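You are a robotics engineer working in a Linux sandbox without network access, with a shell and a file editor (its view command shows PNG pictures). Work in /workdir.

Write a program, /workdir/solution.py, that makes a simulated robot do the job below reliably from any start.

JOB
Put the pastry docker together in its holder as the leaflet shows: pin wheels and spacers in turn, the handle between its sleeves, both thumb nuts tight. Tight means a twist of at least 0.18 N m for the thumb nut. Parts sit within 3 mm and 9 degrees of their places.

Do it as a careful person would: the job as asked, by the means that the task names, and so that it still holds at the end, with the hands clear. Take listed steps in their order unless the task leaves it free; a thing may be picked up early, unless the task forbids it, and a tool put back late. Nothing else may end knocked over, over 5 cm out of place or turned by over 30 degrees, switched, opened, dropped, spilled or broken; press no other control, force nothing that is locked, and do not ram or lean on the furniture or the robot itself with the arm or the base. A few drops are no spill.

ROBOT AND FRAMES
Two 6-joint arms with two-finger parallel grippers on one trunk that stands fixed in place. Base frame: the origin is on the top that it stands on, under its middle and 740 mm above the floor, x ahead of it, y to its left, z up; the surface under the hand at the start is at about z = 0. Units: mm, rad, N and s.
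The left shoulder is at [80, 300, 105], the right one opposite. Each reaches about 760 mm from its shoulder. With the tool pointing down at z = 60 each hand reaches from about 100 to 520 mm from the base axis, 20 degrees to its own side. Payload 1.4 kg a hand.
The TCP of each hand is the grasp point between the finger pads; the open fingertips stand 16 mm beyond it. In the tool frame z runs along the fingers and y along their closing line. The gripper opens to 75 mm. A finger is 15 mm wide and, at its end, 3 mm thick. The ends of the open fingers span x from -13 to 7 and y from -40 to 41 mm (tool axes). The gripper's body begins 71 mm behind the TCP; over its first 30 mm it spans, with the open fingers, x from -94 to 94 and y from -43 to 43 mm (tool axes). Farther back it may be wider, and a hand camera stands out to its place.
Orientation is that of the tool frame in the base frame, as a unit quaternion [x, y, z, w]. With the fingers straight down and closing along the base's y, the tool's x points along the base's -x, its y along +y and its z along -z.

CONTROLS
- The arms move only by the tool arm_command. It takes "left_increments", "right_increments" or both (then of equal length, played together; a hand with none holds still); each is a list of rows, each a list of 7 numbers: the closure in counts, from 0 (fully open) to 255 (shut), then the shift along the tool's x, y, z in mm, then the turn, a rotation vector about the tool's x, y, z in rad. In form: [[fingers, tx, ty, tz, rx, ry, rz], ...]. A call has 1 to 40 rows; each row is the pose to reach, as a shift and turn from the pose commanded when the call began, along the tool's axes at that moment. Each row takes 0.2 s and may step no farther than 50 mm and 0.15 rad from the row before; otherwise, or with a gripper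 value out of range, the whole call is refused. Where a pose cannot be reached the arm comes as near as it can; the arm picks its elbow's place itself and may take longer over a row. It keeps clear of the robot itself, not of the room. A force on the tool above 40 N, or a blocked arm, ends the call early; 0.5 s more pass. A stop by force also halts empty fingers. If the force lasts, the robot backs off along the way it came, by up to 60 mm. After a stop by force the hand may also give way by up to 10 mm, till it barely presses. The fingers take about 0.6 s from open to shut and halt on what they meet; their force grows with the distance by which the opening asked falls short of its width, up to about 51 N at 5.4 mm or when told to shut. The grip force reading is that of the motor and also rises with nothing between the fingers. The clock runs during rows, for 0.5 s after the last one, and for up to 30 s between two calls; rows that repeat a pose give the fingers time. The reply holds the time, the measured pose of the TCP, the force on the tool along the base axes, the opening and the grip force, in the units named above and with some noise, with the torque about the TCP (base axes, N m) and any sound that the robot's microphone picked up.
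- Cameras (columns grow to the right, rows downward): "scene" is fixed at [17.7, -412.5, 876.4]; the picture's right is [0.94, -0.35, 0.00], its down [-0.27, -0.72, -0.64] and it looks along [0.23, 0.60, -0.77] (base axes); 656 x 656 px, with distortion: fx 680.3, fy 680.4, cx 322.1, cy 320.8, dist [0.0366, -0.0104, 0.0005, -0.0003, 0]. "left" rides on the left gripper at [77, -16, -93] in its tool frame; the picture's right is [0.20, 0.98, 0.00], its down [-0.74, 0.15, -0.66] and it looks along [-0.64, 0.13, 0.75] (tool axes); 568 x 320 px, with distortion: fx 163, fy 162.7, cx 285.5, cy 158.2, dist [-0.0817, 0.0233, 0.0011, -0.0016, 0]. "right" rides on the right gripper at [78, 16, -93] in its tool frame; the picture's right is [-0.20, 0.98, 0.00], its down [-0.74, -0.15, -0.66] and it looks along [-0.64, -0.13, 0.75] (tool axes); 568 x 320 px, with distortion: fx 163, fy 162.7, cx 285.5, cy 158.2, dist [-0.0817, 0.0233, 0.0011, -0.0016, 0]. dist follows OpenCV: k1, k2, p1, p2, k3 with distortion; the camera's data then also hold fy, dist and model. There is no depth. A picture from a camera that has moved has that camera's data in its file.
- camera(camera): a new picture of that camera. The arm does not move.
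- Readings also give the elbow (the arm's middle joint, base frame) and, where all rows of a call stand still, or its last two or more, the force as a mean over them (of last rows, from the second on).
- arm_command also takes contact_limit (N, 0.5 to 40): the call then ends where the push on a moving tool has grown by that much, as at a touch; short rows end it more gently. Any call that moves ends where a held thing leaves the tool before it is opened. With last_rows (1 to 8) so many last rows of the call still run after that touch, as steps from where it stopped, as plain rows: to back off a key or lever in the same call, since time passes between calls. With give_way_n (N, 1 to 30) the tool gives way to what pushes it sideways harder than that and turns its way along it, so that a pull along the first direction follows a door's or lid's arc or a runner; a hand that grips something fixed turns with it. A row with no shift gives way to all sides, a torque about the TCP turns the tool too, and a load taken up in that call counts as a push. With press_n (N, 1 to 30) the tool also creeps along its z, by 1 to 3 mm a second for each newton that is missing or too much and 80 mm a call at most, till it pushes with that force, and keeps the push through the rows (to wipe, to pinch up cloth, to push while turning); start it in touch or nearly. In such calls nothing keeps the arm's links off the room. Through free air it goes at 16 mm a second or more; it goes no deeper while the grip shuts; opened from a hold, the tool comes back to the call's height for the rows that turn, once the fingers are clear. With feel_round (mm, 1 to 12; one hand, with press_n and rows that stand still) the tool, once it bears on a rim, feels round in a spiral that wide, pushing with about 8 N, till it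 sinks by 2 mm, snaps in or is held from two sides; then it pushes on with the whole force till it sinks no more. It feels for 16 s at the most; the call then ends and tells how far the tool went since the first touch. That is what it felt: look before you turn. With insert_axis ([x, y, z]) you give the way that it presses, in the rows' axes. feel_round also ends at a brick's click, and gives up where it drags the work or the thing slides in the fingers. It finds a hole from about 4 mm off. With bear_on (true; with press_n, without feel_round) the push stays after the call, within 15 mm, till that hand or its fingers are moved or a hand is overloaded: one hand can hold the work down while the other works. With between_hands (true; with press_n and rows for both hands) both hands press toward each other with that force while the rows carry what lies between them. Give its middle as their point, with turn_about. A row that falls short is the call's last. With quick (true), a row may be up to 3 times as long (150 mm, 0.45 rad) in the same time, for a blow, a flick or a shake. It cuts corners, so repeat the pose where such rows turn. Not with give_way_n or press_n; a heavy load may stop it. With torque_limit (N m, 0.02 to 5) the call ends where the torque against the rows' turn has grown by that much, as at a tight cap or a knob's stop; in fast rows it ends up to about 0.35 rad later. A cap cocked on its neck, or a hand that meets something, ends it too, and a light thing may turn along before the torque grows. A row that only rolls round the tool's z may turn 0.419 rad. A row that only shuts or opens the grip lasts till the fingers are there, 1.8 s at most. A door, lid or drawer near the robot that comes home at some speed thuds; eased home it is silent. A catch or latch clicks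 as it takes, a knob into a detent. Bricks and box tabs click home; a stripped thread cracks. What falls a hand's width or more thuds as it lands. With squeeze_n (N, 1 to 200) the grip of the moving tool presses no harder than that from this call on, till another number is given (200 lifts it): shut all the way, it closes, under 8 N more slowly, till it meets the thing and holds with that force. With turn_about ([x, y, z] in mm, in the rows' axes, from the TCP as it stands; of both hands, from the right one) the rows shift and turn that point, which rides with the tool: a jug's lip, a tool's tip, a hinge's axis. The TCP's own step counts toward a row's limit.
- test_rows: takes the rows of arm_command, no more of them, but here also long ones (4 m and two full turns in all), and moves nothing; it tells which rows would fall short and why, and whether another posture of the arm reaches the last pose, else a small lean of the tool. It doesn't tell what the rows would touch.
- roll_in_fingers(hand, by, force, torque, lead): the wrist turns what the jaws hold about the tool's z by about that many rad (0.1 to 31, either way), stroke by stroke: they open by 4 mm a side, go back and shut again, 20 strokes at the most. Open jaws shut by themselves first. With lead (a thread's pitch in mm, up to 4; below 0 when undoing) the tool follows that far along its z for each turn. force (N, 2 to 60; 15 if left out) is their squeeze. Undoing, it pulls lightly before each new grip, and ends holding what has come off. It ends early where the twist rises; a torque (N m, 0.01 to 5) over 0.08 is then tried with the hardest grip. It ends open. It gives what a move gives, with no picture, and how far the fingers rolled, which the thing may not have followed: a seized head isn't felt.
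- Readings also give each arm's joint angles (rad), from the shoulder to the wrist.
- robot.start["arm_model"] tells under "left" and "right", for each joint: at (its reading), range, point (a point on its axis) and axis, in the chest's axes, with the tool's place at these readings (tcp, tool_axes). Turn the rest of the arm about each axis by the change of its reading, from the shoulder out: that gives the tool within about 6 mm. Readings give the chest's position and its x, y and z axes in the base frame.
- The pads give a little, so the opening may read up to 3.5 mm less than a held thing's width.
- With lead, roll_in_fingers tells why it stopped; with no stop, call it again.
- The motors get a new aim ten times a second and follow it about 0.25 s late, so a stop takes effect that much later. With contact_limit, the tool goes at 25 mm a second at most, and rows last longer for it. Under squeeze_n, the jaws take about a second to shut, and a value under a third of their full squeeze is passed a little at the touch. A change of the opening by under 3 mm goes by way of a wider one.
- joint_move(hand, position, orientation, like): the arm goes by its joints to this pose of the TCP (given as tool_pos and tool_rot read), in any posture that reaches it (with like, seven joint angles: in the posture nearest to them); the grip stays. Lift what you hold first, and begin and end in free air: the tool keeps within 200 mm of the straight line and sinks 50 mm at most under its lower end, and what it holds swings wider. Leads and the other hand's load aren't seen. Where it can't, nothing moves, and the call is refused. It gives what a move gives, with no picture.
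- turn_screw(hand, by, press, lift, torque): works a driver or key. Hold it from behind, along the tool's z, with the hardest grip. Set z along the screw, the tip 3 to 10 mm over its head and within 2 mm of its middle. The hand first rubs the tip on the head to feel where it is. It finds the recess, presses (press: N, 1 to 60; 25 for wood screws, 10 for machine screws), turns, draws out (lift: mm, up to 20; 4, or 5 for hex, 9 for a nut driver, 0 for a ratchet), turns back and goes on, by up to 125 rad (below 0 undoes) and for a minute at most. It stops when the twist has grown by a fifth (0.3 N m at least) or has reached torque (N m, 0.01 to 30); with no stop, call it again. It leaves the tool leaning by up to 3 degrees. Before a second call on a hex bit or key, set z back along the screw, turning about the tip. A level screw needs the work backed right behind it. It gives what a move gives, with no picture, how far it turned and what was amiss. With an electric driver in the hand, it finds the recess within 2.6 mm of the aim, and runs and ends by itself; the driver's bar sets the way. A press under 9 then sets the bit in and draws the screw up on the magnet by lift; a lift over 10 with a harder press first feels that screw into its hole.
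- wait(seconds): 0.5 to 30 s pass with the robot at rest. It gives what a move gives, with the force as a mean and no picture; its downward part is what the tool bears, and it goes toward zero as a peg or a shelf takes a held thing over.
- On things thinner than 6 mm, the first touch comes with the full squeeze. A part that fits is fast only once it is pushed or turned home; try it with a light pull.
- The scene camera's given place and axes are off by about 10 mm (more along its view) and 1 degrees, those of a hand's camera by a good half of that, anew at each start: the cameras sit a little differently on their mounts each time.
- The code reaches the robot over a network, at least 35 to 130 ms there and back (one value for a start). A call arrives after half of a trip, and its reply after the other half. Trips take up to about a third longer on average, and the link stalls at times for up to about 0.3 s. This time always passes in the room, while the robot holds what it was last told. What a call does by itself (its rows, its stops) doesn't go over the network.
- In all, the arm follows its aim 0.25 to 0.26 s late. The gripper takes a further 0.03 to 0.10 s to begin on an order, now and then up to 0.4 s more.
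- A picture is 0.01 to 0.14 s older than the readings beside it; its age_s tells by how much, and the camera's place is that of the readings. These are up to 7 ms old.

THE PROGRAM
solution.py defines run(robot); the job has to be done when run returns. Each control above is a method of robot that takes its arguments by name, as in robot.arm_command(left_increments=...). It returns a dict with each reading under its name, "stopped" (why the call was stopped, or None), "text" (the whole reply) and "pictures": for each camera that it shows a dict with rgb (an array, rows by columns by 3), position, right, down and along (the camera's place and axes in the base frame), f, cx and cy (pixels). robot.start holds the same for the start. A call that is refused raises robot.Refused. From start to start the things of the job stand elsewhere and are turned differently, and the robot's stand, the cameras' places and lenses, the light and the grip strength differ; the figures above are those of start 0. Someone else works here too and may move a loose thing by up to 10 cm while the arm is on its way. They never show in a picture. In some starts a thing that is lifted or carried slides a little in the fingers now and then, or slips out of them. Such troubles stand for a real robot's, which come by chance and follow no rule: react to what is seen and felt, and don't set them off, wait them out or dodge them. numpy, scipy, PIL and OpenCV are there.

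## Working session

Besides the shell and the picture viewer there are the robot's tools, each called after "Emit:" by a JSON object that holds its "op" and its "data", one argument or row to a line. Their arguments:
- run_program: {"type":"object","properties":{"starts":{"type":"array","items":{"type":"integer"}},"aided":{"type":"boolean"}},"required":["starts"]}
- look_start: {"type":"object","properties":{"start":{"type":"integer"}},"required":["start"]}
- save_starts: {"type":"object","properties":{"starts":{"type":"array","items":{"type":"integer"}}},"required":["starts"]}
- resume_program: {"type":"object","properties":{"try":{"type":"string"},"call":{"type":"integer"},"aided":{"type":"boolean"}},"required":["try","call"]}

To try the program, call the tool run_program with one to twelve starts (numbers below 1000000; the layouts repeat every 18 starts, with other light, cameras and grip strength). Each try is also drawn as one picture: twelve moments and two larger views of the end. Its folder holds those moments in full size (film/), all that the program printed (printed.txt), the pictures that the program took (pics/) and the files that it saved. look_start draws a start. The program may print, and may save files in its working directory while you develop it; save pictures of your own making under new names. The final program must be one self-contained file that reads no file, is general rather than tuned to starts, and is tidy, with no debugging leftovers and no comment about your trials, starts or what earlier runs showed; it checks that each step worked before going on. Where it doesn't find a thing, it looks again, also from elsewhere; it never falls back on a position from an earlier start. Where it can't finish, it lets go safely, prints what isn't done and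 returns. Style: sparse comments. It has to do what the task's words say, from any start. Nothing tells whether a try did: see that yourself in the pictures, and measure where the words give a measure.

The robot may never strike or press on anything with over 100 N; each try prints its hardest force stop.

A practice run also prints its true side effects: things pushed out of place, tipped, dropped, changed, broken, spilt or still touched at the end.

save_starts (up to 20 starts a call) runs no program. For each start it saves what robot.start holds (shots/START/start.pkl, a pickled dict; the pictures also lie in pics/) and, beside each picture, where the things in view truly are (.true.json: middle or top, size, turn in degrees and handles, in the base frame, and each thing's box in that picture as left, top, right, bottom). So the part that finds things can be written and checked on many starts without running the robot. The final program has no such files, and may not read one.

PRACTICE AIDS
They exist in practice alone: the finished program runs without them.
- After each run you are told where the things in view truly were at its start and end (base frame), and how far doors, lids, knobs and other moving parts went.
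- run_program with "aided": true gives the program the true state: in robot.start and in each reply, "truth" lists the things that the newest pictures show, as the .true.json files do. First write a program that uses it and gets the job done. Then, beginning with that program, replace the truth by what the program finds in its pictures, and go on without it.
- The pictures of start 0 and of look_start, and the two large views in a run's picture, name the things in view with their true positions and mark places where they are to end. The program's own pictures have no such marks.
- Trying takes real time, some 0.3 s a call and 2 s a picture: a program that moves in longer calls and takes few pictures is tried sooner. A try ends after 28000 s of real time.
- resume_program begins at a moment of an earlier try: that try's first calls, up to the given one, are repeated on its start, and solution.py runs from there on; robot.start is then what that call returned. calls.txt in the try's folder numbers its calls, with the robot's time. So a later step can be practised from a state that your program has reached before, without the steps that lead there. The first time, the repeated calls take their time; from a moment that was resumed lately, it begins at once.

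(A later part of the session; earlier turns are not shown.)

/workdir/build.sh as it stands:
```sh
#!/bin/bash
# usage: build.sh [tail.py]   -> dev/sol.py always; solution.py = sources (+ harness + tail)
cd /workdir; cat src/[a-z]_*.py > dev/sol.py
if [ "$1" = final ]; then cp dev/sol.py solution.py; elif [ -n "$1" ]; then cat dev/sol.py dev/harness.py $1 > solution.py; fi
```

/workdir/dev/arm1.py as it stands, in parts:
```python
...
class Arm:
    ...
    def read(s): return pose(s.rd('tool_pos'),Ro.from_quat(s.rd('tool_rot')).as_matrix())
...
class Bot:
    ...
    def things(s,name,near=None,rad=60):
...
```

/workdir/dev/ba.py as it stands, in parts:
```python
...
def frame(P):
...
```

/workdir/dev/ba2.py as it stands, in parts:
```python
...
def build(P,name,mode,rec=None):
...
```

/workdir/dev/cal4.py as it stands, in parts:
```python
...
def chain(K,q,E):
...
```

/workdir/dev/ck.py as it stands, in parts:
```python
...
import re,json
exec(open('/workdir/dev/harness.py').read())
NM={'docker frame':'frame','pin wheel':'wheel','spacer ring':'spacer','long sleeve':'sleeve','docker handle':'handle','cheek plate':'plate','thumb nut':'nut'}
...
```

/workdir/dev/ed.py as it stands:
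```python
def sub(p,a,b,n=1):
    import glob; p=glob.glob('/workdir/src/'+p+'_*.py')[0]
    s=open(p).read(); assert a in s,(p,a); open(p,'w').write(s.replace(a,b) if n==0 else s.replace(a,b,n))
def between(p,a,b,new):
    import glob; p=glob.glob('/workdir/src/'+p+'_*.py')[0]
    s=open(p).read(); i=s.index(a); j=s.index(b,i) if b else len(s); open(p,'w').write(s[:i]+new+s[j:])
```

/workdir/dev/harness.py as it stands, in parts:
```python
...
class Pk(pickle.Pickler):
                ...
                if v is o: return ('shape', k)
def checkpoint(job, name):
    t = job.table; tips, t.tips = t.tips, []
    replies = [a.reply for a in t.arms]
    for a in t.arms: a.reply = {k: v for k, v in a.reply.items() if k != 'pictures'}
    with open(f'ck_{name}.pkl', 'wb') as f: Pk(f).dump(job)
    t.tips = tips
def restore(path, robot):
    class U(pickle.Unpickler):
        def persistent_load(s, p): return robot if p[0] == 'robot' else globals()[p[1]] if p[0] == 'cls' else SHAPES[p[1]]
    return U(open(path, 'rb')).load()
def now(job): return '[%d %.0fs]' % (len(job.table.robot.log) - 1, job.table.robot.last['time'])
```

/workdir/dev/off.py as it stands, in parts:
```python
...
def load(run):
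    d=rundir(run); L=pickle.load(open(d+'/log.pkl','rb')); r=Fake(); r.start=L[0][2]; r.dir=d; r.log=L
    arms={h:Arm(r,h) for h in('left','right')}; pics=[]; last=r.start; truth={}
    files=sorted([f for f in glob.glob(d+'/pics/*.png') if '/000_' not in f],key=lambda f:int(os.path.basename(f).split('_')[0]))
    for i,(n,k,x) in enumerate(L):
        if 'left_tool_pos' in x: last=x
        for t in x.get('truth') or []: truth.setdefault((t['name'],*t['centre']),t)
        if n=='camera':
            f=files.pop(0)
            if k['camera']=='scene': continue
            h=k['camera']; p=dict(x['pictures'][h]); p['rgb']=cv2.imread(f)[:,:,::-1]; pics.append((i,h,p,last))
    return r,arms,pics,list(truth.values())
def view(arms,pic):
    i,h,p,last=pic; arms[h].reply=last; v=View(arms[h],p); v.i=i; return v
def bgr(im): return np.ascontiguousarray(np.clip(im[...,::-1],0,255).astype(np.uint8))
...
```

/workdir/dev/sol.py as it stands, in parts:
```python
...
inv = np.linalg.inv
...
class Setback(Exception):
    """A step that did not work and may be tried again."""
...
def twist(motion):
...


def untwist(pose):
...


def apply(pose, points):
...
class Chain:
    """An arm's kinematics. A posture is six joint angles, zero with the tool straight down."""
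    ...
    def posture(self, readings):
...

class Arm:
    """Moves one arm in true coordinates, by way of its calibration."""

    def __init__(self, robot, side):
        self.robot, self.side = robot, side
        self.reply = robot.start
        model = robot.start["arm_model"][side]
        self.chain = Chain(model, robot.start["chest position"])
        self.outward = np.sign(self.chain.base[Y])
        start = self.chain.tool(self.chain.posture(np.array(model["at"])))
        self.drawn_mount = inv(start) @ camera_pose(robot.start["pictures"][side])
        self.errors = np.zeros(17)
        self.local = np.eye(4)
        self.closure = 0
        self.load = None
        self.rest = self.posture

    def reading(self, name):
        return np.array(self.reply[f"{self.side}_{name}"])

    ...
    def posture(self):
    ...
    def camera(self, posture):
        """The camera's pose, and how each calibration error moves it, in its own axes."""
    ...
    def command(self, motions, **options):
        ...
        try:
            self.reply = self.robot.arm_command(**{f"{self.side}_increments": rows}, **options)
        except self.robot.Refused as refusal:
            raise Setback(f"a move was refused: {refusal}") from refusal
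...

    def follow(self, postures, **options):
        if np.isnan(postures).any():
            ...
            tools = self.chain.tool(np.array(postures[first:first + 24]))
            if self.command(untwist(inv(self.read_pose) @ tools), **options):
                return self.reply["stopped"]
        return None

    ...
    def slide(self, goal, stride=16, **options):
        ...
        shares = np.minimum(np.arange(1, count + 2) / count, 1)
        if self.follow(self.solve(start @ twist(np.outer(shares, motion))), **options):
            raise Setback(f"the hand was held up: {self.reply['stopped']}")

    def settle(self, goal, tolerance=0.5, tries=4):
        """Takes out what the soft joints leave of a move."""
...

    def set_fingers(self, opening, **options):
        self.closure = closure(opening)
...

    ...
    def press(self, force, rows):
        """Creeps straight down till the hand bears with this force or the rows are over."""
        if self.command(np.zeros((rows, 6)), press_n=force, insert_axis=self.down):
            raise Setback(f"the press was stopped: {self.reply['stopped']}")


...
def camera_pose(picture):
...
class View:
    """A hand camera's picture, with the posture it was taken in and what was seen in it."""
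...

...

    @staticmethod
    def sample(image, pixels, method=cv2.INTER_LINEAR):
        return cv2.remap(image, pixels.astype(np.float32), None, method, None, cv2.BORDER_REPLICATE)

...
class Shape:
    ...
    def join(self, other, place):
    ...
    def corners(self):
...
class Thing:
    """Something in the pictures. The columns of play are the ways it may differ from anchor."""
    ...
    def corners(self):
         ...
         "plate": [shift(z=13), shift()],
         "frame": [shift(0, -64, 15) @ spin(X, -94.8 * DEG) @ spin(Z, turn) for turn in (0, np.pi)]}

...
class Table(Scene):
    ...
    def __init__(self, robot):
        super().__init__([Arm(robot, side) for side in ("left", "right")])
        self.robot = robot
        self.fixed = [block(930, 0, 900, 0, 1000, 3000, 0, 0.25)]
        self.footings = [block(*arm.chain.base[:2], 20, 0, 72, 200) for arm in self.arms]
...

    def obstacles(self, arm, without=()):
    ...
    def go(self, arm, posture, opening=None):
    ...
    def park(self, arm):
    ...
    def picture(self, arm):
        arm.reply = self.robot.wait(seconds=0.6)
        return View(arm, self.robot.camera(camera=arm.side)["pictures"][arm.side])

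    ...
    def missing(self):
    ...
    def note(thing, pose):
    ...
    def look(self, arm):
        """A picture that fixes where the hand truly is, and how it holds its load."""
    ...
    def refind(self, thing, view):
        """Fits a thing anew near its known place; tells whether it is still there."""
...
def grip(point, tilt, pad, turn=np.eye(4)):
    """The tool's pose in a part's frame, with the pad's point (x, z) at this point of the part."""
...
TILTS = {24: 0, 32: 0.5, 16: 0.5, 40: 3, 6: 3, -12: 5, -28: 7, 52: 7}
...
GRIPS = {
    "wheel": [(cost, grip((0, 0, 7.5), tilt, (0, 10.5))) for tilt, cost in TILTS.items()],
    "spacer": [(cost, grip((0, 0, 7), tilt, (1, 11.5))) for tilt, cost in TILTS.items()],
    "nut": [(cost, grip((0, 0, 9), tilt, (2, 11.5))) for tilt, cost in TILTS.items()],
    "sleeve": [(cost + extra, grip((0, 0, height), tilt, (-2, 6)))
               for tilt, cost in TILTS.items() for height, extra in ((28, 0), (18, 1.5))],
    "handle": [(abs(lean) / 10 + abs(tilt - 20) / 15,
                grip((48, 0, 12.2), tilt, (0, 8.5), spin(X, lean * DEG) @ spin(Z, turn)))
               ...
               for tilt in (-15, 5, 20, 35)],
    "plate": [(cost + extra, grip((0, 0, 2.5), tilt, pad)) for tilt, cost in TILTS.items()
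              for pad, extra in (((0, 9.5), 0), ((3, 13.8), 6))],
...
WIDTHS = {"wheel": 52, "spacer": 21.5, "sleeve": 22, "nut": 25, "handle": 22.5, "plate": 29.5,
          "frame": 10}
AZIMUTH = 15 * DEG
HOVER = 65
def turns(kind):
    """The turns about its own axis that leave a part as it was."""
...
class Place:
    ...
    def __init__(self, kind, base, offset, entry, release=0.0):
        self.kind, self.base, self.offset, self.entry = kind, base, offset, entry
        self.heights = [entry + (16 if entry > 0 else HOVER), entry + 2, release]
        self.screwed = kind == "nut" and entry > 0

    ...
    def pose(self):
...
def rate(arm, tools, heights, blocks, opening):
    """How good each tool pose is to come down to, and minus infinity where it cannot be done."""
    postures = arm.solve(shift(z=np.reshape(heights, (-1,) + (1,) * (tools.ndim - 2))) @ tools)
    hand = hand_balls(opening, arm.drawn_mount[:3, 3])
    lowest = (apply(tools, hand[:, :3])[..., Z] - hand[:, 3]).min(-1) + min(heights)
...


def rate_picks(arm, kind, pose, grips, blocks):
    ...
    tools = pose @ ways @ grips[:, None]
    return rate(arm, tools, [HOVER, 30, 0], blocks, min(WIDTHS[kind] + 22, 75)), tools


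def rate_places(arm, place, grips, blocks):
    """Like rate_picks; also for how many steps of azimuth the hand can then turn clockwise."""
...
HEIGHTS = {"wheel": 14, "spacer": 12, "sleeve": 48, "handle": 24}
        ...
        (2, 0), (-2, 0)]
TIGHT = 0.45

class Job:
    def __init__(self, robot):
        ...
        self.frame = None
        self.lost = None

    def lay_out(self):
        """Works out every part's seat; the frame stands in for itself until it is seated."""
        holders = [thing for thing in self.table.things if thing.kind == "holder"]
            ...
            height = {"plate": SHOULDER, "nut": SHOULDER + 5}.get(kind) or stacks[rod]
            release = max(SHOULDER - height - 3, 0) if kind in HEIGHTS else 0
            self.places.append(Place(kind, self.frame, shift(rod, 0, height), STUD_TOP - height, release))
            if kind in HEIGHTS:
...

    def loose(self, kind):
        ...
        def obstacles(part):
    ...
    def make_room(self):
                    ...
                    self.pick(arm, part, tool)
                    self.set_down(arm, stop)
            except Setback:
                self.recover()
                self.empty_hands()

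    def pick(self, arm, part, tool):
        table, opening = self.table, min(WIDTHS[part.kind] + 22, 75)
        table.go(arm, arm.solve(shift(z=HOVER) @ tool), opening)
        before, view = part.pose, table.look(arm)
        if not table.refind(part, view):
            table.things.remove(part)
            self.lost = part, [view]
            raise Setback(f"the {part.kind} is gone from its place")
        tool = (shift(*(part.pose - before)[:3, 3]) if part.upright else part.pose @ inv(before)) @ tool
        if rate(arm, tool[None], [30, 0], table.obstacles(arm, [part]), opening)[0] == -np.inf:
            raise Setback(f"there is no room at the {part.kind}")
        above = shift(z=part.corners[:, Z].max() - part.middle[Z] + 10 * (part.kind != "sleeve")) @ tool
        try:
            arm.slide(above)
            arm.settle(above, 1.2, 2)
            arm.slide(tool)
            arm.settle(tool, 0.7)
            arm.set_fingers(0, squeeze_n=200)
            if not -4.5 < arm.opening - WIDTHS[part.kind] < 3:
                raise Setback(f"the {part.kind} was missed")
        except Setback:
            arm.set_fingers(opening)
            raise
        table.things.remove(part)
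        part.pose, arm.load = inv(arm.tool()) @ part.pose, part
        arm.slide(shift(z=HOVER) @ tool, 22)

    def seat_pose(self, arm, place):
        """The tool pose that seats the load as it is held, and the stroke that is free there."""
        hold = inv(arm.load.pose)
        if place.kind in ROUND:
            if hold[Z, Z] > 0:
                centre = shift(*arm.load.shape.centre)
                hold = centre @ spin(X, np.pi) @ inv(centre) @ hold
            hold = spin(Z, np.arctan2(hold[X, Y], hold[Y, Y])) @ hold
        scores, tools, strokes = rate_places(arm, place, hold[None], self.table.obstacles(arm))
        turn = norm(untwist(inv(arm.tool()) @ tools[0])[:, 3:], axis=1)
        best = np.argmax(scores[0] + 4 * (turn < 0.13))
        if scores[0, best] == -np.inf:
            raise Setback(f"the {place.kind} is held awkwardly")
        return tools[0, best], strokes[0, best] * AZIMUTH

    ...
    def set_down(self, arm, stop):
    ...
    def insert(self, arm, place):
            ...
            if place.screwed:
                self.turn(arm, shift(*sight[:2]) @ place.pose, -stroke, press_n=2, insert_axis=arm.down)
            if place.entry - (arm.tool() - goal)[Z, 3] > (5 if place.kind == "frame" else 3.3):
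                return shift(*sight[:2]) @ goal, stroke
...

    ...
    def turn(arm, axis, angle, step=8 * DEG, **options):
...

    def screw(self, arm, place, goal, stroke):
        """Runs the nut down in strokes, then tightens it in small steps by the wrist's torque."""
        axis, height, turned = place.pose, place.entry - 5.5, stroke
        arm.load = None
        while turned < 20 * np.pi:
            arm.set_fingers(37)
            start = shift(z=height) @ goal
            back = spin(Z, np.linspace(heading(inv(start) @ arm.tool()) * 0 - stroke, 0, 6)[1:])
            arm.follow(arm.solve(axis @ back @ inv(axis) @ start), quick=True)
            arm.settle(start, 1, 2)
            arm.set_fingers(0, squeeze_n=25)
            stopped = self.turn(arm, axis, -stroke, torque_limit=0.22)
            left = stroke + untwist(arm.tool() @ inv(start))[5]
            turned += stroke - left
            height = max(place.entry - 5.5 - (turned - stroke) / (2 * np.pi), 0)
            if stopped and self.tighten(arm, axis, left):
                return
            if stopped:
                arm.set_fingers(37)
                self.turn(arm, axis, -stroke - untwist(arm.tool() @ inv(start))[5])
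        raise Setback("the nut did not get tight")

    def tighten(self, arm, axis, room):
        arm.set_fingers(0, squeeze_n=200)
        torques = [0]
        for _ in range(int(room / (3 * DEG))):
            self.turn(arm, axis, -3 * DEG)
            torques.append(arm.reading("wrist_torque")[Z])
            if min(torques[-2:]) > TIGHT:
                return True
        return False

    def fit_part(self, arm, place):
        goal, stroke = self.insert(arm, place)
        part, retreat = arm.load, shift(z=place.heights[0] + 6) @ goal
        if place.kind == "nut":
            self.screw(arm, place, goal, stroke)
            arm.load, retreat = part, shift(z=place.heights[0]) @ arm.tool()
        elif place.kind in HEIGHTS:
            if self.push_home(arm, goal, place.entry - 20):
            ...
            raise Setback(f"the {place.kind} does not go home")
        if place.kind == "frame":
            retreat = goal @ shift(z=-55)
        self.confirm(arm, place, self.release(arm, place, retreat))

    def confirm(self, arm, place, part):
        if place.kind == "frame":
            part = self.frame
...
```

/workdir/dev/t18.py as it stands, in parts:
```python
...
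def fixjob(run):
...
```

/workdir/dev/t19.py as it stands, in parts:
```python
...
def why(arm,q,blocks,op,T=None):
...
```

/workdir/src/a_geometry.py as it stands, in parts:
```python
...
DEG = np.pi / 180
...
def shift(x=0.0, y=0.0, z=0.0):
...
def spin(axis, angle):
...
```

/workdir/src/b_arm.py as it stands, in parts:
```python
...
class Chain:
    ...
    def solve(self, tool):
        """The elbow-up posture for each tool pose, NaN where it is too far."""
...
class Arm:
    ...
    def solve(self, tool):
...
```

```bash
cd /workdir/dev; python3 - <<'E'
from ed import *
between('h','    "plate": [(cost','    "frame": [','''    "plate": [(cost + extra + abs(lean) / 2, grip((0, 0, 2.5), tilt, pad, spin(X, lean * DEG)))
              for tilt, cost in TILTS.items() for lean in (0, -12, 12, -18, 18)
              for pad, extra in (((0, 9.5), 0), ((1, 11.5), 2), ((3, 13.8), 6))[:3 - bool(lean)]],
''')
sub('h','entry + (16 if entry > 0 else HOVER)','entry + (11 if entry > 0 else HOVER)')
sub('h','min(WIDTHS[kind] + 22, 75)), tools','OPENINGS[kind]), tools')
sub('h','AZIMUTH = ','OPENINGS = {"wheel": 75, "spacer": 42, "sleeve": 44, "nut": 45, "handle": 44, "plate": 44, "frame": 32}\nAZIMUTH = ')
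sub('i','min(WIDTHS[part.kind] + 22, 75)','OPENINGS[part.kind]')
E
../build.sh; cat > t23.py <<'E'
from t18 import *
from t19 import why
run,kind=sys.argv[1:3]
J=fixjob(run); T=J.table; part=J.loose(kind)[0]; idx=[i for i,p in enumerate(J.places) if p.kind==kind][0]; place=J.places[idx]
later=[Thing(p.kind,p.pose,None) for p in J.places[:idx]]; 
costs,grips=map(np.array,zip(*GRIPS[kind]))
for arm in T.arms:
  pb=T.obstacles(arm,[part]); blocks=T.obstacles(arm,T.things)+[b for t in later for b in t.blocks]
  a=rate_picks(arm,kind,part.pose,grips,pb)[0].max(1); b=rate_places(arm,place,grips,blocks)[0].max(1)
  print(arm.side,'pick',[(i,round(x)) for i,x in enumerate(a) if x>-99],'\n place',[(i,round(x)) for i,x in enumerate(b) if x>-99])
  for i in np.flatnonzero(b>-99)[:8]: print(i,[why(arm,arm.solve(part.pose@t@grips[i]),pb,OPENINGS[kind]) for t in turns(kind)])
E
python3 t23.py 24.1 handle; python3 t23.py 24.1 plate
```

```text
left pick [(0, 15), (1, 18), (2, 18), (3, 18), (8, 15), (9, 18), (10, 18), (17, 17), (18, 16)] 
 place [(18, 12), (33, 15), (34, 16), (35, 12), (36, 14), (37, 12), (48, 15), (49, 16), (50, 16), (51, 14), (52, 16), (53, 13)]
18 ['12 [ 0.  0. 70. 60.  0.  0.  0.  0.]']
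33 ['-2 [ 0.  0. 70. 60.  0.  0.  0.  0.]']
34 ['-18 [  0.   0. 900.  30.   0.   0.   0.   0.]']
35 ['-41 [  0.   0. 900.  30.   0.   0.   0.   0.]']
36 ['range [ -99.   -4.   51.  -39.   31. -144.]']
37 ['range [ -92.   10.   33.  -20.   20. -144.]']
48 ['range [-87.  44.  -3.   2.  31.  43.]']
49 ['-34 [  0.   0. 900.  30.   0.   0.   0.   0.]']
right pick [(5, 18), (6, 17), (7, 17), (13, 15), (14, 17), (22, 15)] 
 place [(39, 18), (55, 10)]
39 ['-5 [ 0.  0. 70. 60.  0.  0.  0.  0.]']
55 ['-28 [ 0.  0. 70. 60.  0.  0.  0.  0.]']
left pick [(0, 5), (1, 7), (2, 10), (11, 4), (12, 6), (13, 9), (22, 6), (23, 8), (24, 11), (33, 3), (34, 5), (35, 7), (44, 7), (45, 9), (46, 11), (55, 8), (56, 9), (57, 11), (66, 8), (67, 8), (68, 8), (70, 5), (72, 5)] 
 place [(29, 6), (30, 6), (51, 6), (52, 7), (53, 3), (54, 4), (64, 2), (65, 4)]
29 ['-3 [344.4 389.4   4.5   0.   25.   38.    0.2   0. ]', '-3 [344.4 389.4   4.5   0.   25.   38.    0.2   0. ]']
30 ['-1 [344.4 389.4   4.5   0.   25.   38.    0.2   0. ]', '-1 [344.4 389.4   4.5   0.   25.   38.    0.2   0. ]']
51 ['-3 [344.4 389.4   4.5   0.   25.   38.    0.2   0. ]', '-3 [344.4 389.4   4.5   0.   25.   38.    0.2   0. ]']
52 ['-1 [344.4 389.4   4.5   0.   25.   38.    0.2   0. ]', '-1 [344.4 389.4   4.5   0.   25.   38.    0.2   0. ]']
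53 ['-3 [344.4 389.4   4.5   0.   25.   38.    0.2   0. ]', '-3 [344.4 389.4   4.5   0.   25.   38.    0.2   0. ]']
54 ['-1 [344.4 389.4   4.5   0.   25.   38.    0.2   0. ]', '-1 [344.4 389.4   4.5   0.   25.   38.    0.2   0. ]']
64 ['-2 [344.4 389.4   4.5   0.   25.   38.    0.2   0. ]', '-2 [344.4 389.4   4.5   0.   25.   38.    0.2   0. ]']
65 ['0 [344.4 389.4   4.5   0.   25.   38.    0.2   0. ]', '0 [344.4 389.4   4.5   0.   25.   38.    0.2   0. ]']
right pick [] 
 place [(80, 9), (84, 9), (85, 11)]
80 ['range [65. nan nan nan 25. 30.]', 'range [  71.   nan   nan   nan  -15. -152.]']
84 ['range [66. nan nan nan 21. 33.]', 'range [  71.   nan   nan   nan  -12. -148.]']
85 ['range [66. nan nan nan 21. 33.]', 'range [  71.   nan   nan   nan  -12. -148.]']
```

```bash
cd /workdir/dev; python3 - <<'E'
from ed import *
sub('h','''    postures = arm.solve(shift(z=np.reshape(heights, (-1,) + (1,) * (tools.ndim - 2))) @ tools)
''','''    postures = arm.solve(shift(z=np.reshape(heights, (-1,) + (1,) * (tools.ndim - 2)) + 3) @ tools)
''')
sub('h','entry + (11 if entry > 0 else HOVER), entry + 2, release]','entry + (9 if entry > 0 else HOVER), entry, release]')
sub('h','"plate": 44, ','"plate": 41, ')
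sub('i','if kind in HEIGHTS else 0\n','if kind in ("wheel", "spacer", "sleeve") else 0\n')
E
../build.sh; (python3 t18.py 24.17 24.11 24.9 24.10 > /tmp/o1 2>&1 &); python3 t18.py 24.1 24.5 24.12 24.13; sleep 20; cat /tmp/o1
```

```text
24.1 holder [249.4 312.9]
  room: sleeve [272.8 155.5  24. ] -> [305. 180.] l t24 q[-34 -12  48 -55   4   4]
  room: nut [306.6 289.7   7. ] -> [350. 270.] l t24 q[ -1 -13  52 -58   1  -5]
  room FAIL handle [129.5  40.7  12.2] no way was found to take the handle
  make_room 27s
  frame  [337. -19.] r t26 q[ 46  19  13 -45  26  58] | r t64 q[ 86   2  49 -63 -60  99] 13 st0 RELAY [260. -30.  55.] -90 1.9s
  frame  [260. -30.] l t28 q[-59   6  -1 -25  16  26] | l t28 q[ 23 -27  33 -18 -20 -51] 15 st0  0.1s
  FAIL handle no way was found to take the handle
  plate  [344. 389.] l t24 q[ 18  -6  46 -54  17  84] | l t24 q[  4 -34  32 -12  17  84] 6 st0  0.2s
  nut    [393. 197.] l t32 q[-18   4  39 -70   7   7] | l t32 q[ -1 -27  25 -11  30  56] 16 st6  0.4s
  nut    [350. 270.] l t32 q[-13  -5  46 -61  24  38] | l t32 q[-18 -27  25  -9  30  58] 15 st6  0.2s
24.5 holder [273.2 375.4]
  room: nut [252.3 284.8   7. ] -> [215. 270.] l t16 q[ -8 -15  50 -42  16  71]
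  room: handle [177.1 194.2  12.2] -> [173.3 176.7] r t20 q[ 75  51 -36 -33  10  29]
  make_room 6s
  frame  [410.  82.] r t33 q[ 45  41 -18 -46  25  45] | r t57 q[ 84  14  30 -53 -56  99] 14 st0 RELAY [260.  40.  55.] -90 4.5s
  frame  [260.  40.] l t28 q[-53  -8  11 -32  11  20] | l t28 q[ 33 -16  25 -24 -24 -61] 16 st0  0.1s
  handle [215. 135.] l t13 q[-57  -1  39 -44  13   9] | l t13 q[-11 -24  40 -31  -2 -79] 14 st0  0.2s
  plate  [392. 382.] l t20 q[ 10   9  27 -47  19 100] | l t20 q[ 19 -22  24 -20  12  70] 10 st0  0.3s
  nut    [215. 270.] l t40 q[-41 -41  68 -45  37  64] | l t40 q[  6 -21  23 -21  38  63] 20 st7  0.6s
  nut    [265. 177.] l t40 q[-52   1  40 -37  40 101] | l t40 q[ -9 -24  25 -20  38  63] 19 st7  0.3s
24.12 holder [278.6 -25.3]
  room: nut [326.6 -69.1   7. ] -> [ 215. -135.] r t16 q[ 40  17  18 -46 -10 -46]
  make_room 5s
  frame  [ 441. -321.] r t33 q[-11  25   6 -22  32  99] | r t57 q[ 78   3  53 -74 -55 107] 12 st0  0.1s
  handle [ 283. -246.] r t20 q[  13   -3   41  -34  -20 -104] | r t20 q[ 37  -1  21 -32  16  46] 14 st0  0.1s
  plate  [369.  38.] l t32 q[-33  26   4 -40 -33 -72] | l t32 q[-51   9  -3 -34 -21 -31] 15 st0  0.3s
  nut    [449. -86.] l t32 q[-46  44 -21 -58  -1   5] | l t32 q[-62  11  -8 -21  26  61] 21 st7  0.4s
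  nut    [ 215. -135.] r t32 q[ 57 -19  56 -54 -26 -59] | r t32 q[ 37   4   0 -16  30  59] 21 st7  0.2s
24.13 holder [289.1 -32.4]
  room: nut [ 282.4 -165.7    7. ] -> [ 215. -135.] r t16 q[ 31  -3  41 -52   6  20]
  make_room 4s
  frame  [ 451. -341.] r t40 q[-14  27   5 -24  39  98] | r t50 q[ 76   1  49 -66 -47 109] 12 st0  0.1s
  handle [ 288. -274.] r t35 q[ -6  -7  47 -43  34  80] | r t35 q[ 30  -7  30 -41  30  53] 16 st0  0.1s
  plate  [376.  41.] l t32 q[-31  27   4 -38 -31 -72] | l t32 q[-49  12  -6 -29 -21 -35] 15 st0  0.3s
  nut    [ 386. -220.] r t32 q[ 14   1  42 -74   1  -1] | r t32 q[ 45  12  -8 -20  28  53] 21 st7  0.4s
  nut    [ 215. -135.] r t32 q[ 56 -23  59 -61 -20 -39] | r t32 q[ 38   4   0 -17  29  61] 21 st7  0.2s
24.17 holder [284.  272.3]
  room: sleeve [332.1 241.7  24. ] -> [215. 180.] l t16 q[-11   0  35 -50   1  14]
  room: nut [293.6 144.9   7. ] -> [350. 180.] l t24 q[-31  -5  45 -62  -5  -3]
  make_room 5s
  frame  [447. -54.] r t33 q[ 31  28   2 -52  26  55] | r t57 q[ 86  14  30 -54 -57 103] 13 st0 RELAY [260.  40.  55.] -90 4.7s
  frame  [260.  40.] l t28 q[-50  -7  12 -29   7  23] | l t28 q[  8 -24  31 -28 -18 -31] 17 st0  0.1s
  handle [169. 132.] r t37 q[ 85  31   1 -56 -31 -29] | r t37 q[ 68  35 -20 -54   3  28] 18 st0  0.1s
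  plate  [420. 271.] l t20 q[ -6  12  25 -55  -8 -51] | l t20 q[ -6 -21  23 -14 -17 -81] 6 st0  0.1s
  nut    [414. 154.] l t24 q[-18  20  15 -50 -20 -43] | l t24 q[ -6 -14  15 -10  20  67] 18 st7  0.3s
  nut    [350. 180.] l t40 q[ -7  17  23 -32 -42 -96] | l t40 q[-30 -25  26 -23  31  56] 19 st6  0.2s
24.11 holder [282.3 172.6]
  room: nut [275.7  49.7   7. ] -> [215.  45.] l t24 q[-50   6  34 -63  -1  -6]
  make_room 5s
  frame  [ 432. -130.] r t40 q[ 21  16  24 -64  29  46] | r t50 q[ 82  42 -10 -41 -52 103] 14 st0  0.1s
  handle [165. -87.] r t23 q[  63   11   28  -20  -19 -107] | r t23 q[ 64  27 -12 -37  -4  28] 8 st0  0.1s
  plate  [469. 210.] l t24 q[-10  33  -5 -32 -22 -79] | l t24 q[-25  -8  13 -15 -21 -66] 9 st0  0.1s
  nut    [215.  45.] l t40 q[-69  -9  53 -78  24  29] | l t40 q[-43 -17  20 -18  39  65] 20 st7  0.4s
  nut    [340.  87.] l t16 q[-39  17  19 -51   5  10] | l t16 q[-37  -2   4 -12  13  48] 19 st7  0.2s
24.9 holder [290.5 -16.5]
  make_room 2s
  frame  [ 403. -312.] r t26 q[ -6  14  21 -29  25  99] | r t64 q[ 84   3  50 -60 -65 109] 11 st0 RELAY [260. -30.  55.] -90 3.9s
  frame  [260. -30.] l t28 q[-56   4   1 -33  -6   0] | l t28 q[-51   5   8 -40  -8  -4] 19 st0  0.1s
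  handle [ 190. -342.] r t19 q[-51 -18  60 -33  17 -31] | r t19 q[  29  -12   38  -40    6 -112] 12 st0  0.1s
  plate  [437.  50.] l t24 q[-31  33  -6 -44 -20 -38] | l t24 q[-52  17 -14 -22 -19 -32] 15 st0  0.3s
  nut    [ 354. -144.] l t40 q[-49  49 -27 -42 -39 -53] | l t40 q[-63   7  -1 -27  31  61] 22 st7  0.3s
  FAIL nut max() iterable argument is empty
24.10 holder [ 276.7 -125. ]
  room: sleeve [ 294.1 -235.9   24. ] -> [ 215. -225.] r t16 q[ 15  -8  42 -50  -2   1]
  room: nut [ 304.2 -289.9    7. ] -> [ 350. -225.] r t16 q[  2  -6  44 -53  -3  -2]
  make_room 5s
  frame  [ 459. -437.] r t26 q[-22  33  -6 -21  24 106] | r t64 q[ 84  16  32 -59 -64 105] 11 st0 RELAY [260.  40.  55.] -90 2.9s
  frame  [260.  40.] l t28 q[-44  -4   7 -26 -21 -42] | l t28 q[-59  26 -21 -33 -15 -26] 16 st0  0.1s
  handle [ 209. -388.] r t37 q[-43 -41  68 -49  27  73] | r t37 q[ 10 -23  42 -37  31  82] 14 st0  0.1s
  plate  [412. -76.] r t24 q[ 30  24   9 -54   9  27] | r t24 q[ 33  -5  10 -18  19  59] 12 st0  0.2s
  nut    [ 427. -211.] r t24 q[ 11  17  20 -57  11  32] | r t24 q[ 37   2   0 -11  21  70] 19 st7  0.3s
  nut    [ 350. -225.] r t24 q[  9   9  28 -41  22  84] | r t24 q[ 27  -6   9 -13  20  64] 21 st7  0.1s
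```

```bash
cd /workdir/dev; cat > t23.py <<'E'
from t18 import *
from t19 import why
run,kind=sys.argv[1:3]
J=fixjob(run); T=J.table; part=J.loose(kind)[0]; idx=[i for i,p in enumerate(J.places) if p.kind==kind][0]; place=J.places[idx]
later=[Thing(p.kind,p.pose,None) for p in J.places[:idx]]; 
costs,grips=map(np.array,zip(*GRIPS[kind]))
for arm in T.arms:
  pb=T.obstacles(arm,[part]); blocks=T.obstacles(arm,T.things)+[b for t in later for b in t.blocks]; full=pb+[b for t in later for b in t.blocks]
  a=rate_picks(arm,kind,part.pose,grips,pb)[0].max(1); b=rate_places(arm,place,grips,blocks)[0].max(1); c=rate_places(arm,place,grips,full)[0].max(1)
  print(arm.side,'pick',[(i,round(x)) for i,x in enumerate(a) if x>-99],'\n place',[(i,round(x)) for i,x in enumerate(b) if x>-99],'\n full',[(i,round(x)) for i,x in enumerate(c) if x>-99])
  for i in np.flatnonzero(b>-99)[:12]: print(i,[why(arm,arm.solve(place.pose@t@grips[i]),full,OPENINGS[kind]) for t in turns(kind)])
E
python3 t23.py 24.1 handle
```

```text
left pick [(1, 18), (2, 18), (3, 18), (8, 15), (9, 18), (10, 18), (17, 17), (18, 16)] 
 place [(33, 15), (48, 15), (49, 16), (50, 16), (53, 3)] 
 full [(33, 15), (48, 15), (49, 16), (50, 16), (53, 3)]
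33 ['20 [250.2 340.9 145.   26.3   0.    0.    0.    0. ]']
48 ['own 25']
49 ['33 [248.6 284.9 149.    0.    4.9   4.9   1.5   0. ]']
50 ['16 [250.2 340.9 145.   26.3   0.    0.    0.    0. ]']
53 ['2 [248.6 284.9 149.    0.    4.9   4.9   1.5   0. ]']
right pick [(5, 18), (6, 17), (7, 17), (13, 15), (14, 17), (22, 16)] 
 place [(39, 18), (55, 10)] 
 full [(39, 18), (55, 10)]
39 ['20 [248.6 284.9 165.    0.    2.7   2.7   0.5   0. ]']
55 ['7 [ 81.1 336.3 467.8  55.  128.1   0.    1.    0. ]']
```

```bash
cd /workdir/dev; python3 - <<'E'
from ed import *
between('h','    "handle": [(abs','    "plate": [','''    "handle": [(abs(lean) / 6 + abs(tilt - 20) / 15 + (along > 50) * 3,
                grip((along, 0, 12.2), tilt, (1, 8.5 + abs(lean) / 7), spin(X, lean * DEG) @ spin(Z, turn)))
               for lean in (0, -10, 10, -18, 18, -25, 25) for turn in (0, np.pi)
               for tilt in (-15, 5, 20, 35) for along in (48, 74)],
''')
sub('h','"handle": 44, ','"handle": 38, ')
E
../build.sh; python3 t23.py 24.1 handle;  python3 t18.py 24.1
```

```text
left pick [(2, 18), (3, 18), (4, 18), (5, 18), (6, 18), (7, 18), (16, 15), (18, 19), (19, 19), (20, 18), (21, 19), (22, 18), (23, 19), (34, 18), (35, 18), (36, 18), (37, 18), (38, 13), (39, 18), (48, 15), (50, 18), (51, 18), (52, 18), (53, 18), (54, 18), (55, 18), (66, 14), (67, 17), (69, 12), (80, 14), (82, 18), (83, 18), (99, 10)] 
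 place [(66, 13), (67, 14), (98, 15), (99, 15), (101, 6)] 
 full [(66, 13), (67, 14), (98, 15), (99, 15), (101, 6)]
66 ['21 [250.2 340.9 145.   26.3   0.    0.    0.    0. ]']
67 ['27 [248.6 284.9 165.    0.    2.7   2.7   0.5   0. ]']
98 ['24 [250.2 340.9 145.   26.3   0.    0.    0.    0. ]']
99 ['32 [250.2 340.9 145.   26.3   0.    0.    0.    0. ]']
101 ['2 [250.2 340.9 145.   26.3   0.    0.    0.    0. ]']
right pick [(9, 7), (10, 18), (11, 17), (12, 17), (13, 17), (14, 17), (15, 16), (26, 16), (27, 16), (28, 17), (29, 17), (30, 16), (31, 16), (42, 8), (43, 18), (44, 17), (45, 17), (46, 17), (47, 12), (59, 13), (60, 16), (61, 16), (62, 16), (63, 16), (76, 11), (77, 13), (78, 14), (79, 9)] 
 place [(47, 18), (79, 18), (110, 18), (111, 18)] 
 full [(47, 18), (79, 18), (110, 18), (111, 18)]
47 ['42 [248.6 284.9 165.    0.    2.7   2.7   0.5   0. ]']
79 ['42 [248.6 284.9 165.    0.    2.7   2.7   0.5   0. ]']
110 ['23 [248.6 284.9 165.    0.    2.7   2.7   0.5   0. ]']
111 ['43 [248.6 284.9 165.    0.    2.7   2.7   0.5   0. ]']
24.1 holder [249.4 312.9]
  room: sleeve [272.8 155.5  24. ] -> [305. 180.] l t24 q[-34 -12  48 -55   4   4]
  room: nut [306.6 289.7   7. ] -> [350. 270.] l t24 q[ -1 -13  52 -58   1  -5]
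  make_room 6s
  frame  [337. -19.] r t26 q[ 46  19  13 -45  26  58] | r t64 q[ 86   2  49 -63 -60  99] 13 st0 RELAY [260. -30.  55.] -90 3.4s
  frame  [260. -30.] l t28 q[-59   6  -1 -25  16  26] | l t28 q[ 23 -27  33 -18 -20 -51] 15 st0  0.1s
  handle [130.  41.] r t36 q[ 73  -2  45 -76  22  42] | r t36 q[ 72  36 -23 -51   5  17] 18 st0  0.2s
  plate  [344. 389.] l t24 q[ 18  -6  46 -54  17  84] | l t24 q[  4 -34  32 -12  17  84] 6 st0  0.3s
  nut    [393. 197.] l t32 q[-10   8  34 -61 -19 -40] | l t32 q[ -1 -27  25 -11  30  56] 16 st6  0.5s
  nut    [350. 270.] l t32 q[-16   4  36 -44  33  74] | l t32 q[-18 -27  25  -9  30  58] 15 st6  0.2s
```

```bash
cd /workdir/dev; python3 - <<'E'
from ed import *
sub('b','class Arm:','''class Link:
    """The robot and its newest readings."""

    def __init__(self, robot):
        self.robot, self.reply = robot, robot.start

    def call(self, control, **arguments):
        try:
            reply = getattr(self.robot, control)(**arguments)
        except self.robot.Refused as refusal:
            raise Setback(f"{control} was refused: {refusal}") from refusal
        if control != "camera":
            self.reply = reply
        return reply


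class Arm:''')
between('b','    def __init__(self, robot, side):','        self.errors = np.zeros(17)','''    def __init__(self, link, side):
        self.link, self.side = link, side
        model = link.reply["arm_model"][side]
        self.chain = Chain(model, link.reply["chest position"])
        self.outward = np.sign(self.chain.base[Y])
        start = self.chain.tool(self.chain.posture(np.array(model["at"])))
        self.drawn_mount = inv(start) @ camera_pose(link.reply["pictures"][side])
''')
sub('b','self.reply[f"{self.side}_{name}"]','self.link.reply[f"{self.side}_{name}"]')
between('b','        try:\n            self.reply = self.robot.arm_command','    def follow','''        return self.link.call("arm_command", **{f"{self.side}_increments": rows}, **options)["stopped"]

''')
sub('b','''            if self.command(untwist(inv(self.read_pose) @ tools), **options):
                return self.reply["stopped"]
''','''            stopped = self.command(untwist(inv(self.read_pose) @ tools), **options)
            if stopped:
                return stopped
''')
sub('b','''        if self.follow(self.solve(start @ twist(np.outer(shares, motion))), **options):
            raise Setback(f"the hand was held up: {self.reply['stopped']}")''','''        stopped = self.follow(self.solve(start @ twist(np.outer(shares, motion))), **options)
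        if stopped:
            raise Setback(f"the hand was held up: {stopped}")''')
sub('b','''        if self.command(np.zeros((rows, 6)), press_n=force, insert_axis=self.down):
            raise Setback(f"the press was stopped: {self.reply['stopped']}")''','''        stopped = self.command(np.zeros((rows, 6)), press_n=force, insert_axis=self.down)
        if stopped:
            raise Setback(f"the press was stopped: {stopped}")''')
sub('b','    def set_fingers','''    def swing(self, axis, home, angle, step=8 * DEG, **options):
        """Turns the hand about the axis's z till it is at this angle from the pose home."""
        now = untwist(self.tool() @ inv(home))[5]
        angles = np.linspace(now, angle, int(abs(angle - now) / step) + 2)[1:]
        return self.follow(self.solve(axis @ spin(Z, angles) @ inv(axis) @ home), **options)

    def set_fingers''')
sub('g','''        super().__init__([Arm(robot, side) for side in ("left", "right")])
        self.robot = robot
''','''        self.link = Link(robot)
        super().__init__([Arm(self.link, side) for side in ("left", "right")])
''')
sub('g','''        arm.reply = self.robot.wait(seconds=0.6)
        return View(arm, self.robot.camera(camera=arm.side)["pictures"][arm.side])''','''        self.link.call("wait", seconds=0.6)
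        return View(arm, self.link.call("camera", camera=arm.side)["pictures"][arm.side])''')
sub('i','''        self.lost = None

    def lay_out''','''        self.lost = None
        self.giver = None

    def lay_out''')
between('i','    def pick(self','    def seat_pose','''    def pick(self, arm, part, tool):
        table, opening = self.table, OPENINGS[part.kind]
        table.go(arm, arm.solve(shift(z=HOVER) @ tool), opening)
        before, view = part.pose, table.look(arm)
        if not table.refind(part, view) and self.giver is None:
            table.things.remove(part)
            self.lost = part, [view]
            raise Setback(f"the {part.kind} is gone from its place")
        tool = (shift(*(part.pose - before)[:3, 3]) if part.upright else part.pose @ inv(before)) @ tool
        if rate(arm, tool[None], [30, 1.5], table.obstacles(arm, [part]), opening)[0] == -np.inf:
            raise Setback(f"there is no room at the {part.kind}")
        above = shift(z=16 if part.kind == "frame" else part.corners[:, Z].max() + 10 - tool[Z, 3] + 8) @ tool
        try:
            arm.slide(above)
            arm.settle(above, 1.2, 2)
            arm.slide(tool)
            arm.settle(tool, 0.7)
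            arm.set_fingers(0, squeeze_n=200)
            if not -4.5 < arm.opening - WIDTHS[part.kind] < 3:
                raise Setback(f"the {part.kind} was missed")
        except Setback:
            arm.set_fingers(opening)
            raise
        arm.load = copy.copy(part)
        arm.load.pose = inv(arm.tool()) @ part.pose
        try:
            if self.giver is not None:
                self.hand_over(arm)
        finally:
            table.things.remove(part)
        arm.slide(shift(z=HOVER * (tool[Z, 3] < 100)) @ tool, 22)

    def hold_out(self, arm, stop):
        """Keeps the load in the air for the other hand to take."""
        self.table.go(arm, arm.solve(stop.pose @ inv(arm.load.pose)))
        self.table.look(arm)
        self.table.things.append(copy.copy(arm.load))
        self.table.note(self.table.things[-1], arm.tool() @ arm.load.pose)
        arm.rest, self.giver, self.table.active = arm.posture, arm, None

    def hand_over(self, taker):
        giver, self.giver, giver.load = self.giver, None, None
        giver.set_fingers(OPENINGS[taker.load.kind])
        giver.slide(giver.tool() @ shift(z=-45))
        taker.rest, self.table.active = taker.posture, giver
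        try:
            self.table.park(giver)
        finally:
            self.table.active = taker

''')
sub('i','''                self.turn(arm, shift(*sight[:2]) @ place.pose, -stroke, press_n=2, insert_axis=arm.down)
''','''                axis = shift(*apply(arm.tool(), arm.load.middle))
                arm.swing(axis, arm.tool(), -stroke, press_n=2, insert_axis=arm.down)
''')
between('i','    @staticmethod\n    def turn(','    def fit_part','''    def screw(self, arm, place, goal, stroke):
        """Runs the nut down in strokes, then tightens it in small steps by the wrist's torque."""
        axis = shift(*apply(goal, arm.load.middle))
        turned, drag = 0, []
        while turned < 20 * np.pi:
            home = shift(z=max(place.entry - 5.5 - turned / (2 * np.pi), 0)) @ goal
            arm.set_fingers(37)
            arm.swing(axis, shift(z=1) @ home, 0, 22 * DEG, quick=True)
            arm.settle(home, 1, 2)
            arm.set_fingers(0, squeeze_n=25)
            if abs(arm.opening - WIDTHS["nut"]) > 4:
                raise Setback("the nut is not on its stud")
            if not arm.swing(axis, home, -stroke, torque_limit=0.25):
                drag.append(arm.reading("wrist_torque")[Z])
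            elif self.tighten(arm, axis, home, stroke, np.median(drag or [0.1]) + TIGHT):
                return
            turned -= untwist(arm.tool() @ inv(home))[5]
        raise Setback("the nut did not get tight")

    @staticmethod
    def tighten(arm, axis, home, stroke, torque):
        arm.set_fingers(0, squeeze_n=200)
        readings = [0]
        for angle in np.arange(untwist(arm.tool() @ inv(home))[5], -stroke, -3 * DEG):
            arm.swing(axis, home, angle - 3 * DEG)
            readings.append(arm.reading("wrist_torque")[Z])
            if min(readings[-2:]) > torque:
                return True
        return False

''')
sub('i','TIGHT = 0.45','TIGHT = 0.36')
sub('i','''            self.screw(arm, place, goal, stroke)
            arm.load, retreat = part, shift(z=place.heights[0]) @ arm.tool()
''','''            self.screw(arm, place, goal, stroke)
            retreat = shift(z=place.heights[0]) @ arm.tool()
''')
sub('i','        part, retreat = arm.load, shift(z=place.heights[0] + 6) @ goal\n','        retreat = shift(z=place.heights[0] + 4) @ goal\n')
sub('i','''        if place.kind == "frame":
            retreat = goal @ shift(z=-55)
''','''        if place.kind == "frame":
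            retreat = goal @ shift(z=-45)
''')
sub('i','''                self.set_down(arm, stop)
            except Setback as setback:
                trouble = setback''','''                if place.kind == "frame":
                    self.hold_out(arm, stop)
                else:
                    self.set_down(arm, stop)
            except Setback as setback:
                trouble = setback''')
E
python3 - <<'E'
import re
s=open('/workdir/dev/off.py').read()
s=s.replace("arms={h:Arm(r,h) for h in('left','right')}","link=Link(r); arms={h:Arm(link,h) for h in('left','right')}").replace("arms[h].reply=last","arms[h].link.reply=last")
open('/workdir/dev/off.py','w').write(s)
s=open('/workdir/dev/harness.py').read()
i=s.index("def checkpoint"); j=s.index("def restore")
s=s[:i]+'''def checkpoint(job, name):
    t = job.table; tips, t.tips = t.tips, []
    t.link.reply = {k: v for k, v in t.link.reply.items() if k != 'pictures'}
    with open(f'ck_{name}.pkl', 'wb') as f: Pk(f).dump(job)
    t.tips = tips
'''+s[j:]
s=s.replace("len(job.table.robot.log) - 1, job.table.robot.last['time']","len(job.table.link.robot.log) - 1 + BASE[0], job.table.link.reply['time']")+"BASE = [0]\n"
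open('/workdir/dev/harness.py','w').write(s)
E
cat > trace.py <<'E'
# ---- tracing
JOB = []; OUT = []
def say(*a):
    OUT.append(now(JOB[0]) + ' ' + ' '.join(str(x) for x in a)); open('trace.txt', 'a').write(OUT[-1] + '\n')
def qs(arm): return '%s%s' % (arm.side[0], np.degrees(arm.posture).round().astype(int).tolist())
def wrap(cls, name, before=None, after=None):
    f = cls.__dict__[name]; static = isinstance(f, staticmethod); f = f.__func__ if static else f
    def g(*a, **k):
        m = before(*a, **k) if before else None
        r = f(*a, **k)
        if after: after(r, m, *a, **k)
        return r
    setattr(cls, name, staticmethod(g) if static else g)
_init = Setback.__init__
def _sb(s, *a):
    _init(s, *a); fr = traceback.extract_stack()[:-1]
    if JOB: say('SETBACK', a[0], '<', '<'.join(f.name for f in fr[::-1] if f.name != 'g')[:70])
Setback.__init__ = _sb
LOOKS = []
def after_look(view, m, T, arm):
    d = untwist(inv(arm.stand @ arm.chain.tool(arm.posture + arm.errors[:6])) @ arm.tool()); s = ''
    if arm.load is not None:
        e = untwist(inv(m) @ arm.load.pose); s = 'load %s %.2f d%s %s w%.1f' % (arm.load.kind, arm.load.support, (arm.load.pose[:3, :3] @ e[:3]), np.degrees(e[3:]).round(), arm.opening)
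    J = JOB[0]
    if J.frame in view.sightings: s += ' frame %s' % (lambda e: '%s %s' % (e[:3], np.degrees(e[3:])))(untwist(inv(J.frame.anchor) @ J.frame.pose))
    say('  look', qs(arm), 'fix', d[:3], 'n%d' % len(view.sightings), s)
    LOOKS.append(dict(call=len(T.link.robot.log) - 1 + BASE[0], side=arm.side, pose=view.pose, mount=arm.mount, tool=arm.tool(), opening=arm.opening, load=arm.load and (arm.load.kind, arm.load.pose), things=[(t.kind, t.pose, t.landmark) for t in T.things]))
wrap(Table, 'look', lambda T, arm: arm.load and arm.load.pose, after_look)
wrap(Table, 'refind', lambda T, t, v: t.middle, lambda r, m, T, t, v: say('  refind', t.kind, r, '%.2f' % t.support, t.middle - m))
wrap(Table, 'search', lambda T, k, near, v=(): say('SEARCH', k, near), lambda r, m, T, *a: say('FOUND', T.things[-1].kind, T.things[-1].middle, T.things[-1].pose[2, :3], '%.2f' % T.things[-1].support))
wrap(Table, 'survey', None, lambda r, m, T: say('survey', T.missing(), np.round(T.sides), ' '.join('%s%.0f' % (t.kind[:2], t.support * 100) for t in T.things)))
wrap(Job, 'pick', lambda J, arm, part, tool: say('pick', part.kind, part.middle, arm.side, 'tilt %.0f' % np.degrees(np.arccos(-tool[2, 2]))), lambda r, m, J, arm, part, tool: say('  picked w%.1f' % arm.opening))
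wrap(Job, 'set_down', lambda J, arm, stop: say('set_down', stop.kind, stop.pose[:3, 3]))
wrap(Job, 'hold_out', lambda J, arm, stop: say('hold_out', stop.pose[:3, 3]))
wrap(Arm, 'press', lambda a, f, n: a.tool()[:3, 3], lambda r, m, a, f, n: say('  press', a.tool()[:3, 3] - m, 'F', a.reading('contact_force')))
wrap(Job, 'insert', None, lambda r, m, J, arm, place: say('  inserted %.1f' % (place.entry - (arm.tool() - r[0])[2, 3]), 'stroke %.0f' % np.degrees(r[1])))
wrap(Job, 'push_home', None, lambda r, m, J, arm, goal, h: say('  home', r, (arm.tool() - goal)[:3, 3], 'want %.1f' % h))
wrap(Job, 'lower', None, lambda r, m, J, arm, place, goal: say('  lowered', (arm.tool() - goal)[:3, 3]))
wrap(Arm, 'swing', None, lambda r, m, a, axis, home, angle, *x, **k: None if k.get('quick') else say('  swing %.0f/%.0f' % (np.degrees(untwist(a.tool() @ inv(home))[5]), np.degrees(angle)), 'dz %.1f' % (a.tool() - home)[2, 3], 'T %.2f' % a.reading('wrist_torque')[2], 'w%.1f' % a.opening, (r or '')[:40]))
wrap(Job, 'confirm', None, lambda r, m, J, arm, place, part: say('  confirm', place.kind, '%.2f' % J.table.things[-1].support))
def before_mount(J, place):
    say('=== step', J.done, place.kind); checkpoint(J, str(J.done))
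wrap(Job, 'mount', before_mount)
def finish(robot):
    pickle.dump(LOOKS, open('looks.pkl', 'wb')); J = JOB[0]
    heard = [(i + BASE[0], x['text'].split('heard:')[1].split('\n')[0][:30]) for i, (n, k, x) in enumerate(robot.log) if 'heard:' in x.get('text', '')]
    print('done', J.done, now(J), 'cpu %.0f' % time.process_time(), 'heard', heard[:8]); print('\n'.join([l[:110] for l in OUT if 'SETBACK' in l][-6:]))
E
cat > r2.py <<'E'
_run = run; _ji = Job.__init__
def _j(s, robot): _ji(s, robot); JOB.append(s)
Job.__init__ = _j
@logged
def run(robot):
    try: _run(robot)
    except Exception: traceback.print_exc(file=sys.stdout)
    finally: finish(robot)
E
cd ..; cat > build.sh <<'E'
#!/bin/bash
# usage: build.sh [final | tail.py]   -> dev/sol.py always; solution.py = sources (+ harness + trace + tail)
cd /workdir; cat src/[a-z]_*.py > dev/sol.py
if [ "$1" = final ]; then cp dev/sol.py solution.py; elif [ -n "$1" ]; then cat dev/sol.py dev/harness.py dev/trace.py $1 > solution.py; fi
E
mv dev/trace.py dev/tracing.py; sed -i 's/dev\/trace.py/dev\/tracing.py/' build.sh; ./build.sh dev/r2.py; python3 -c "import solution"; python3 -m pyflakes solution.py 2>&1 | head -3
```

```text
python3.13: No module named pyflakes
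```

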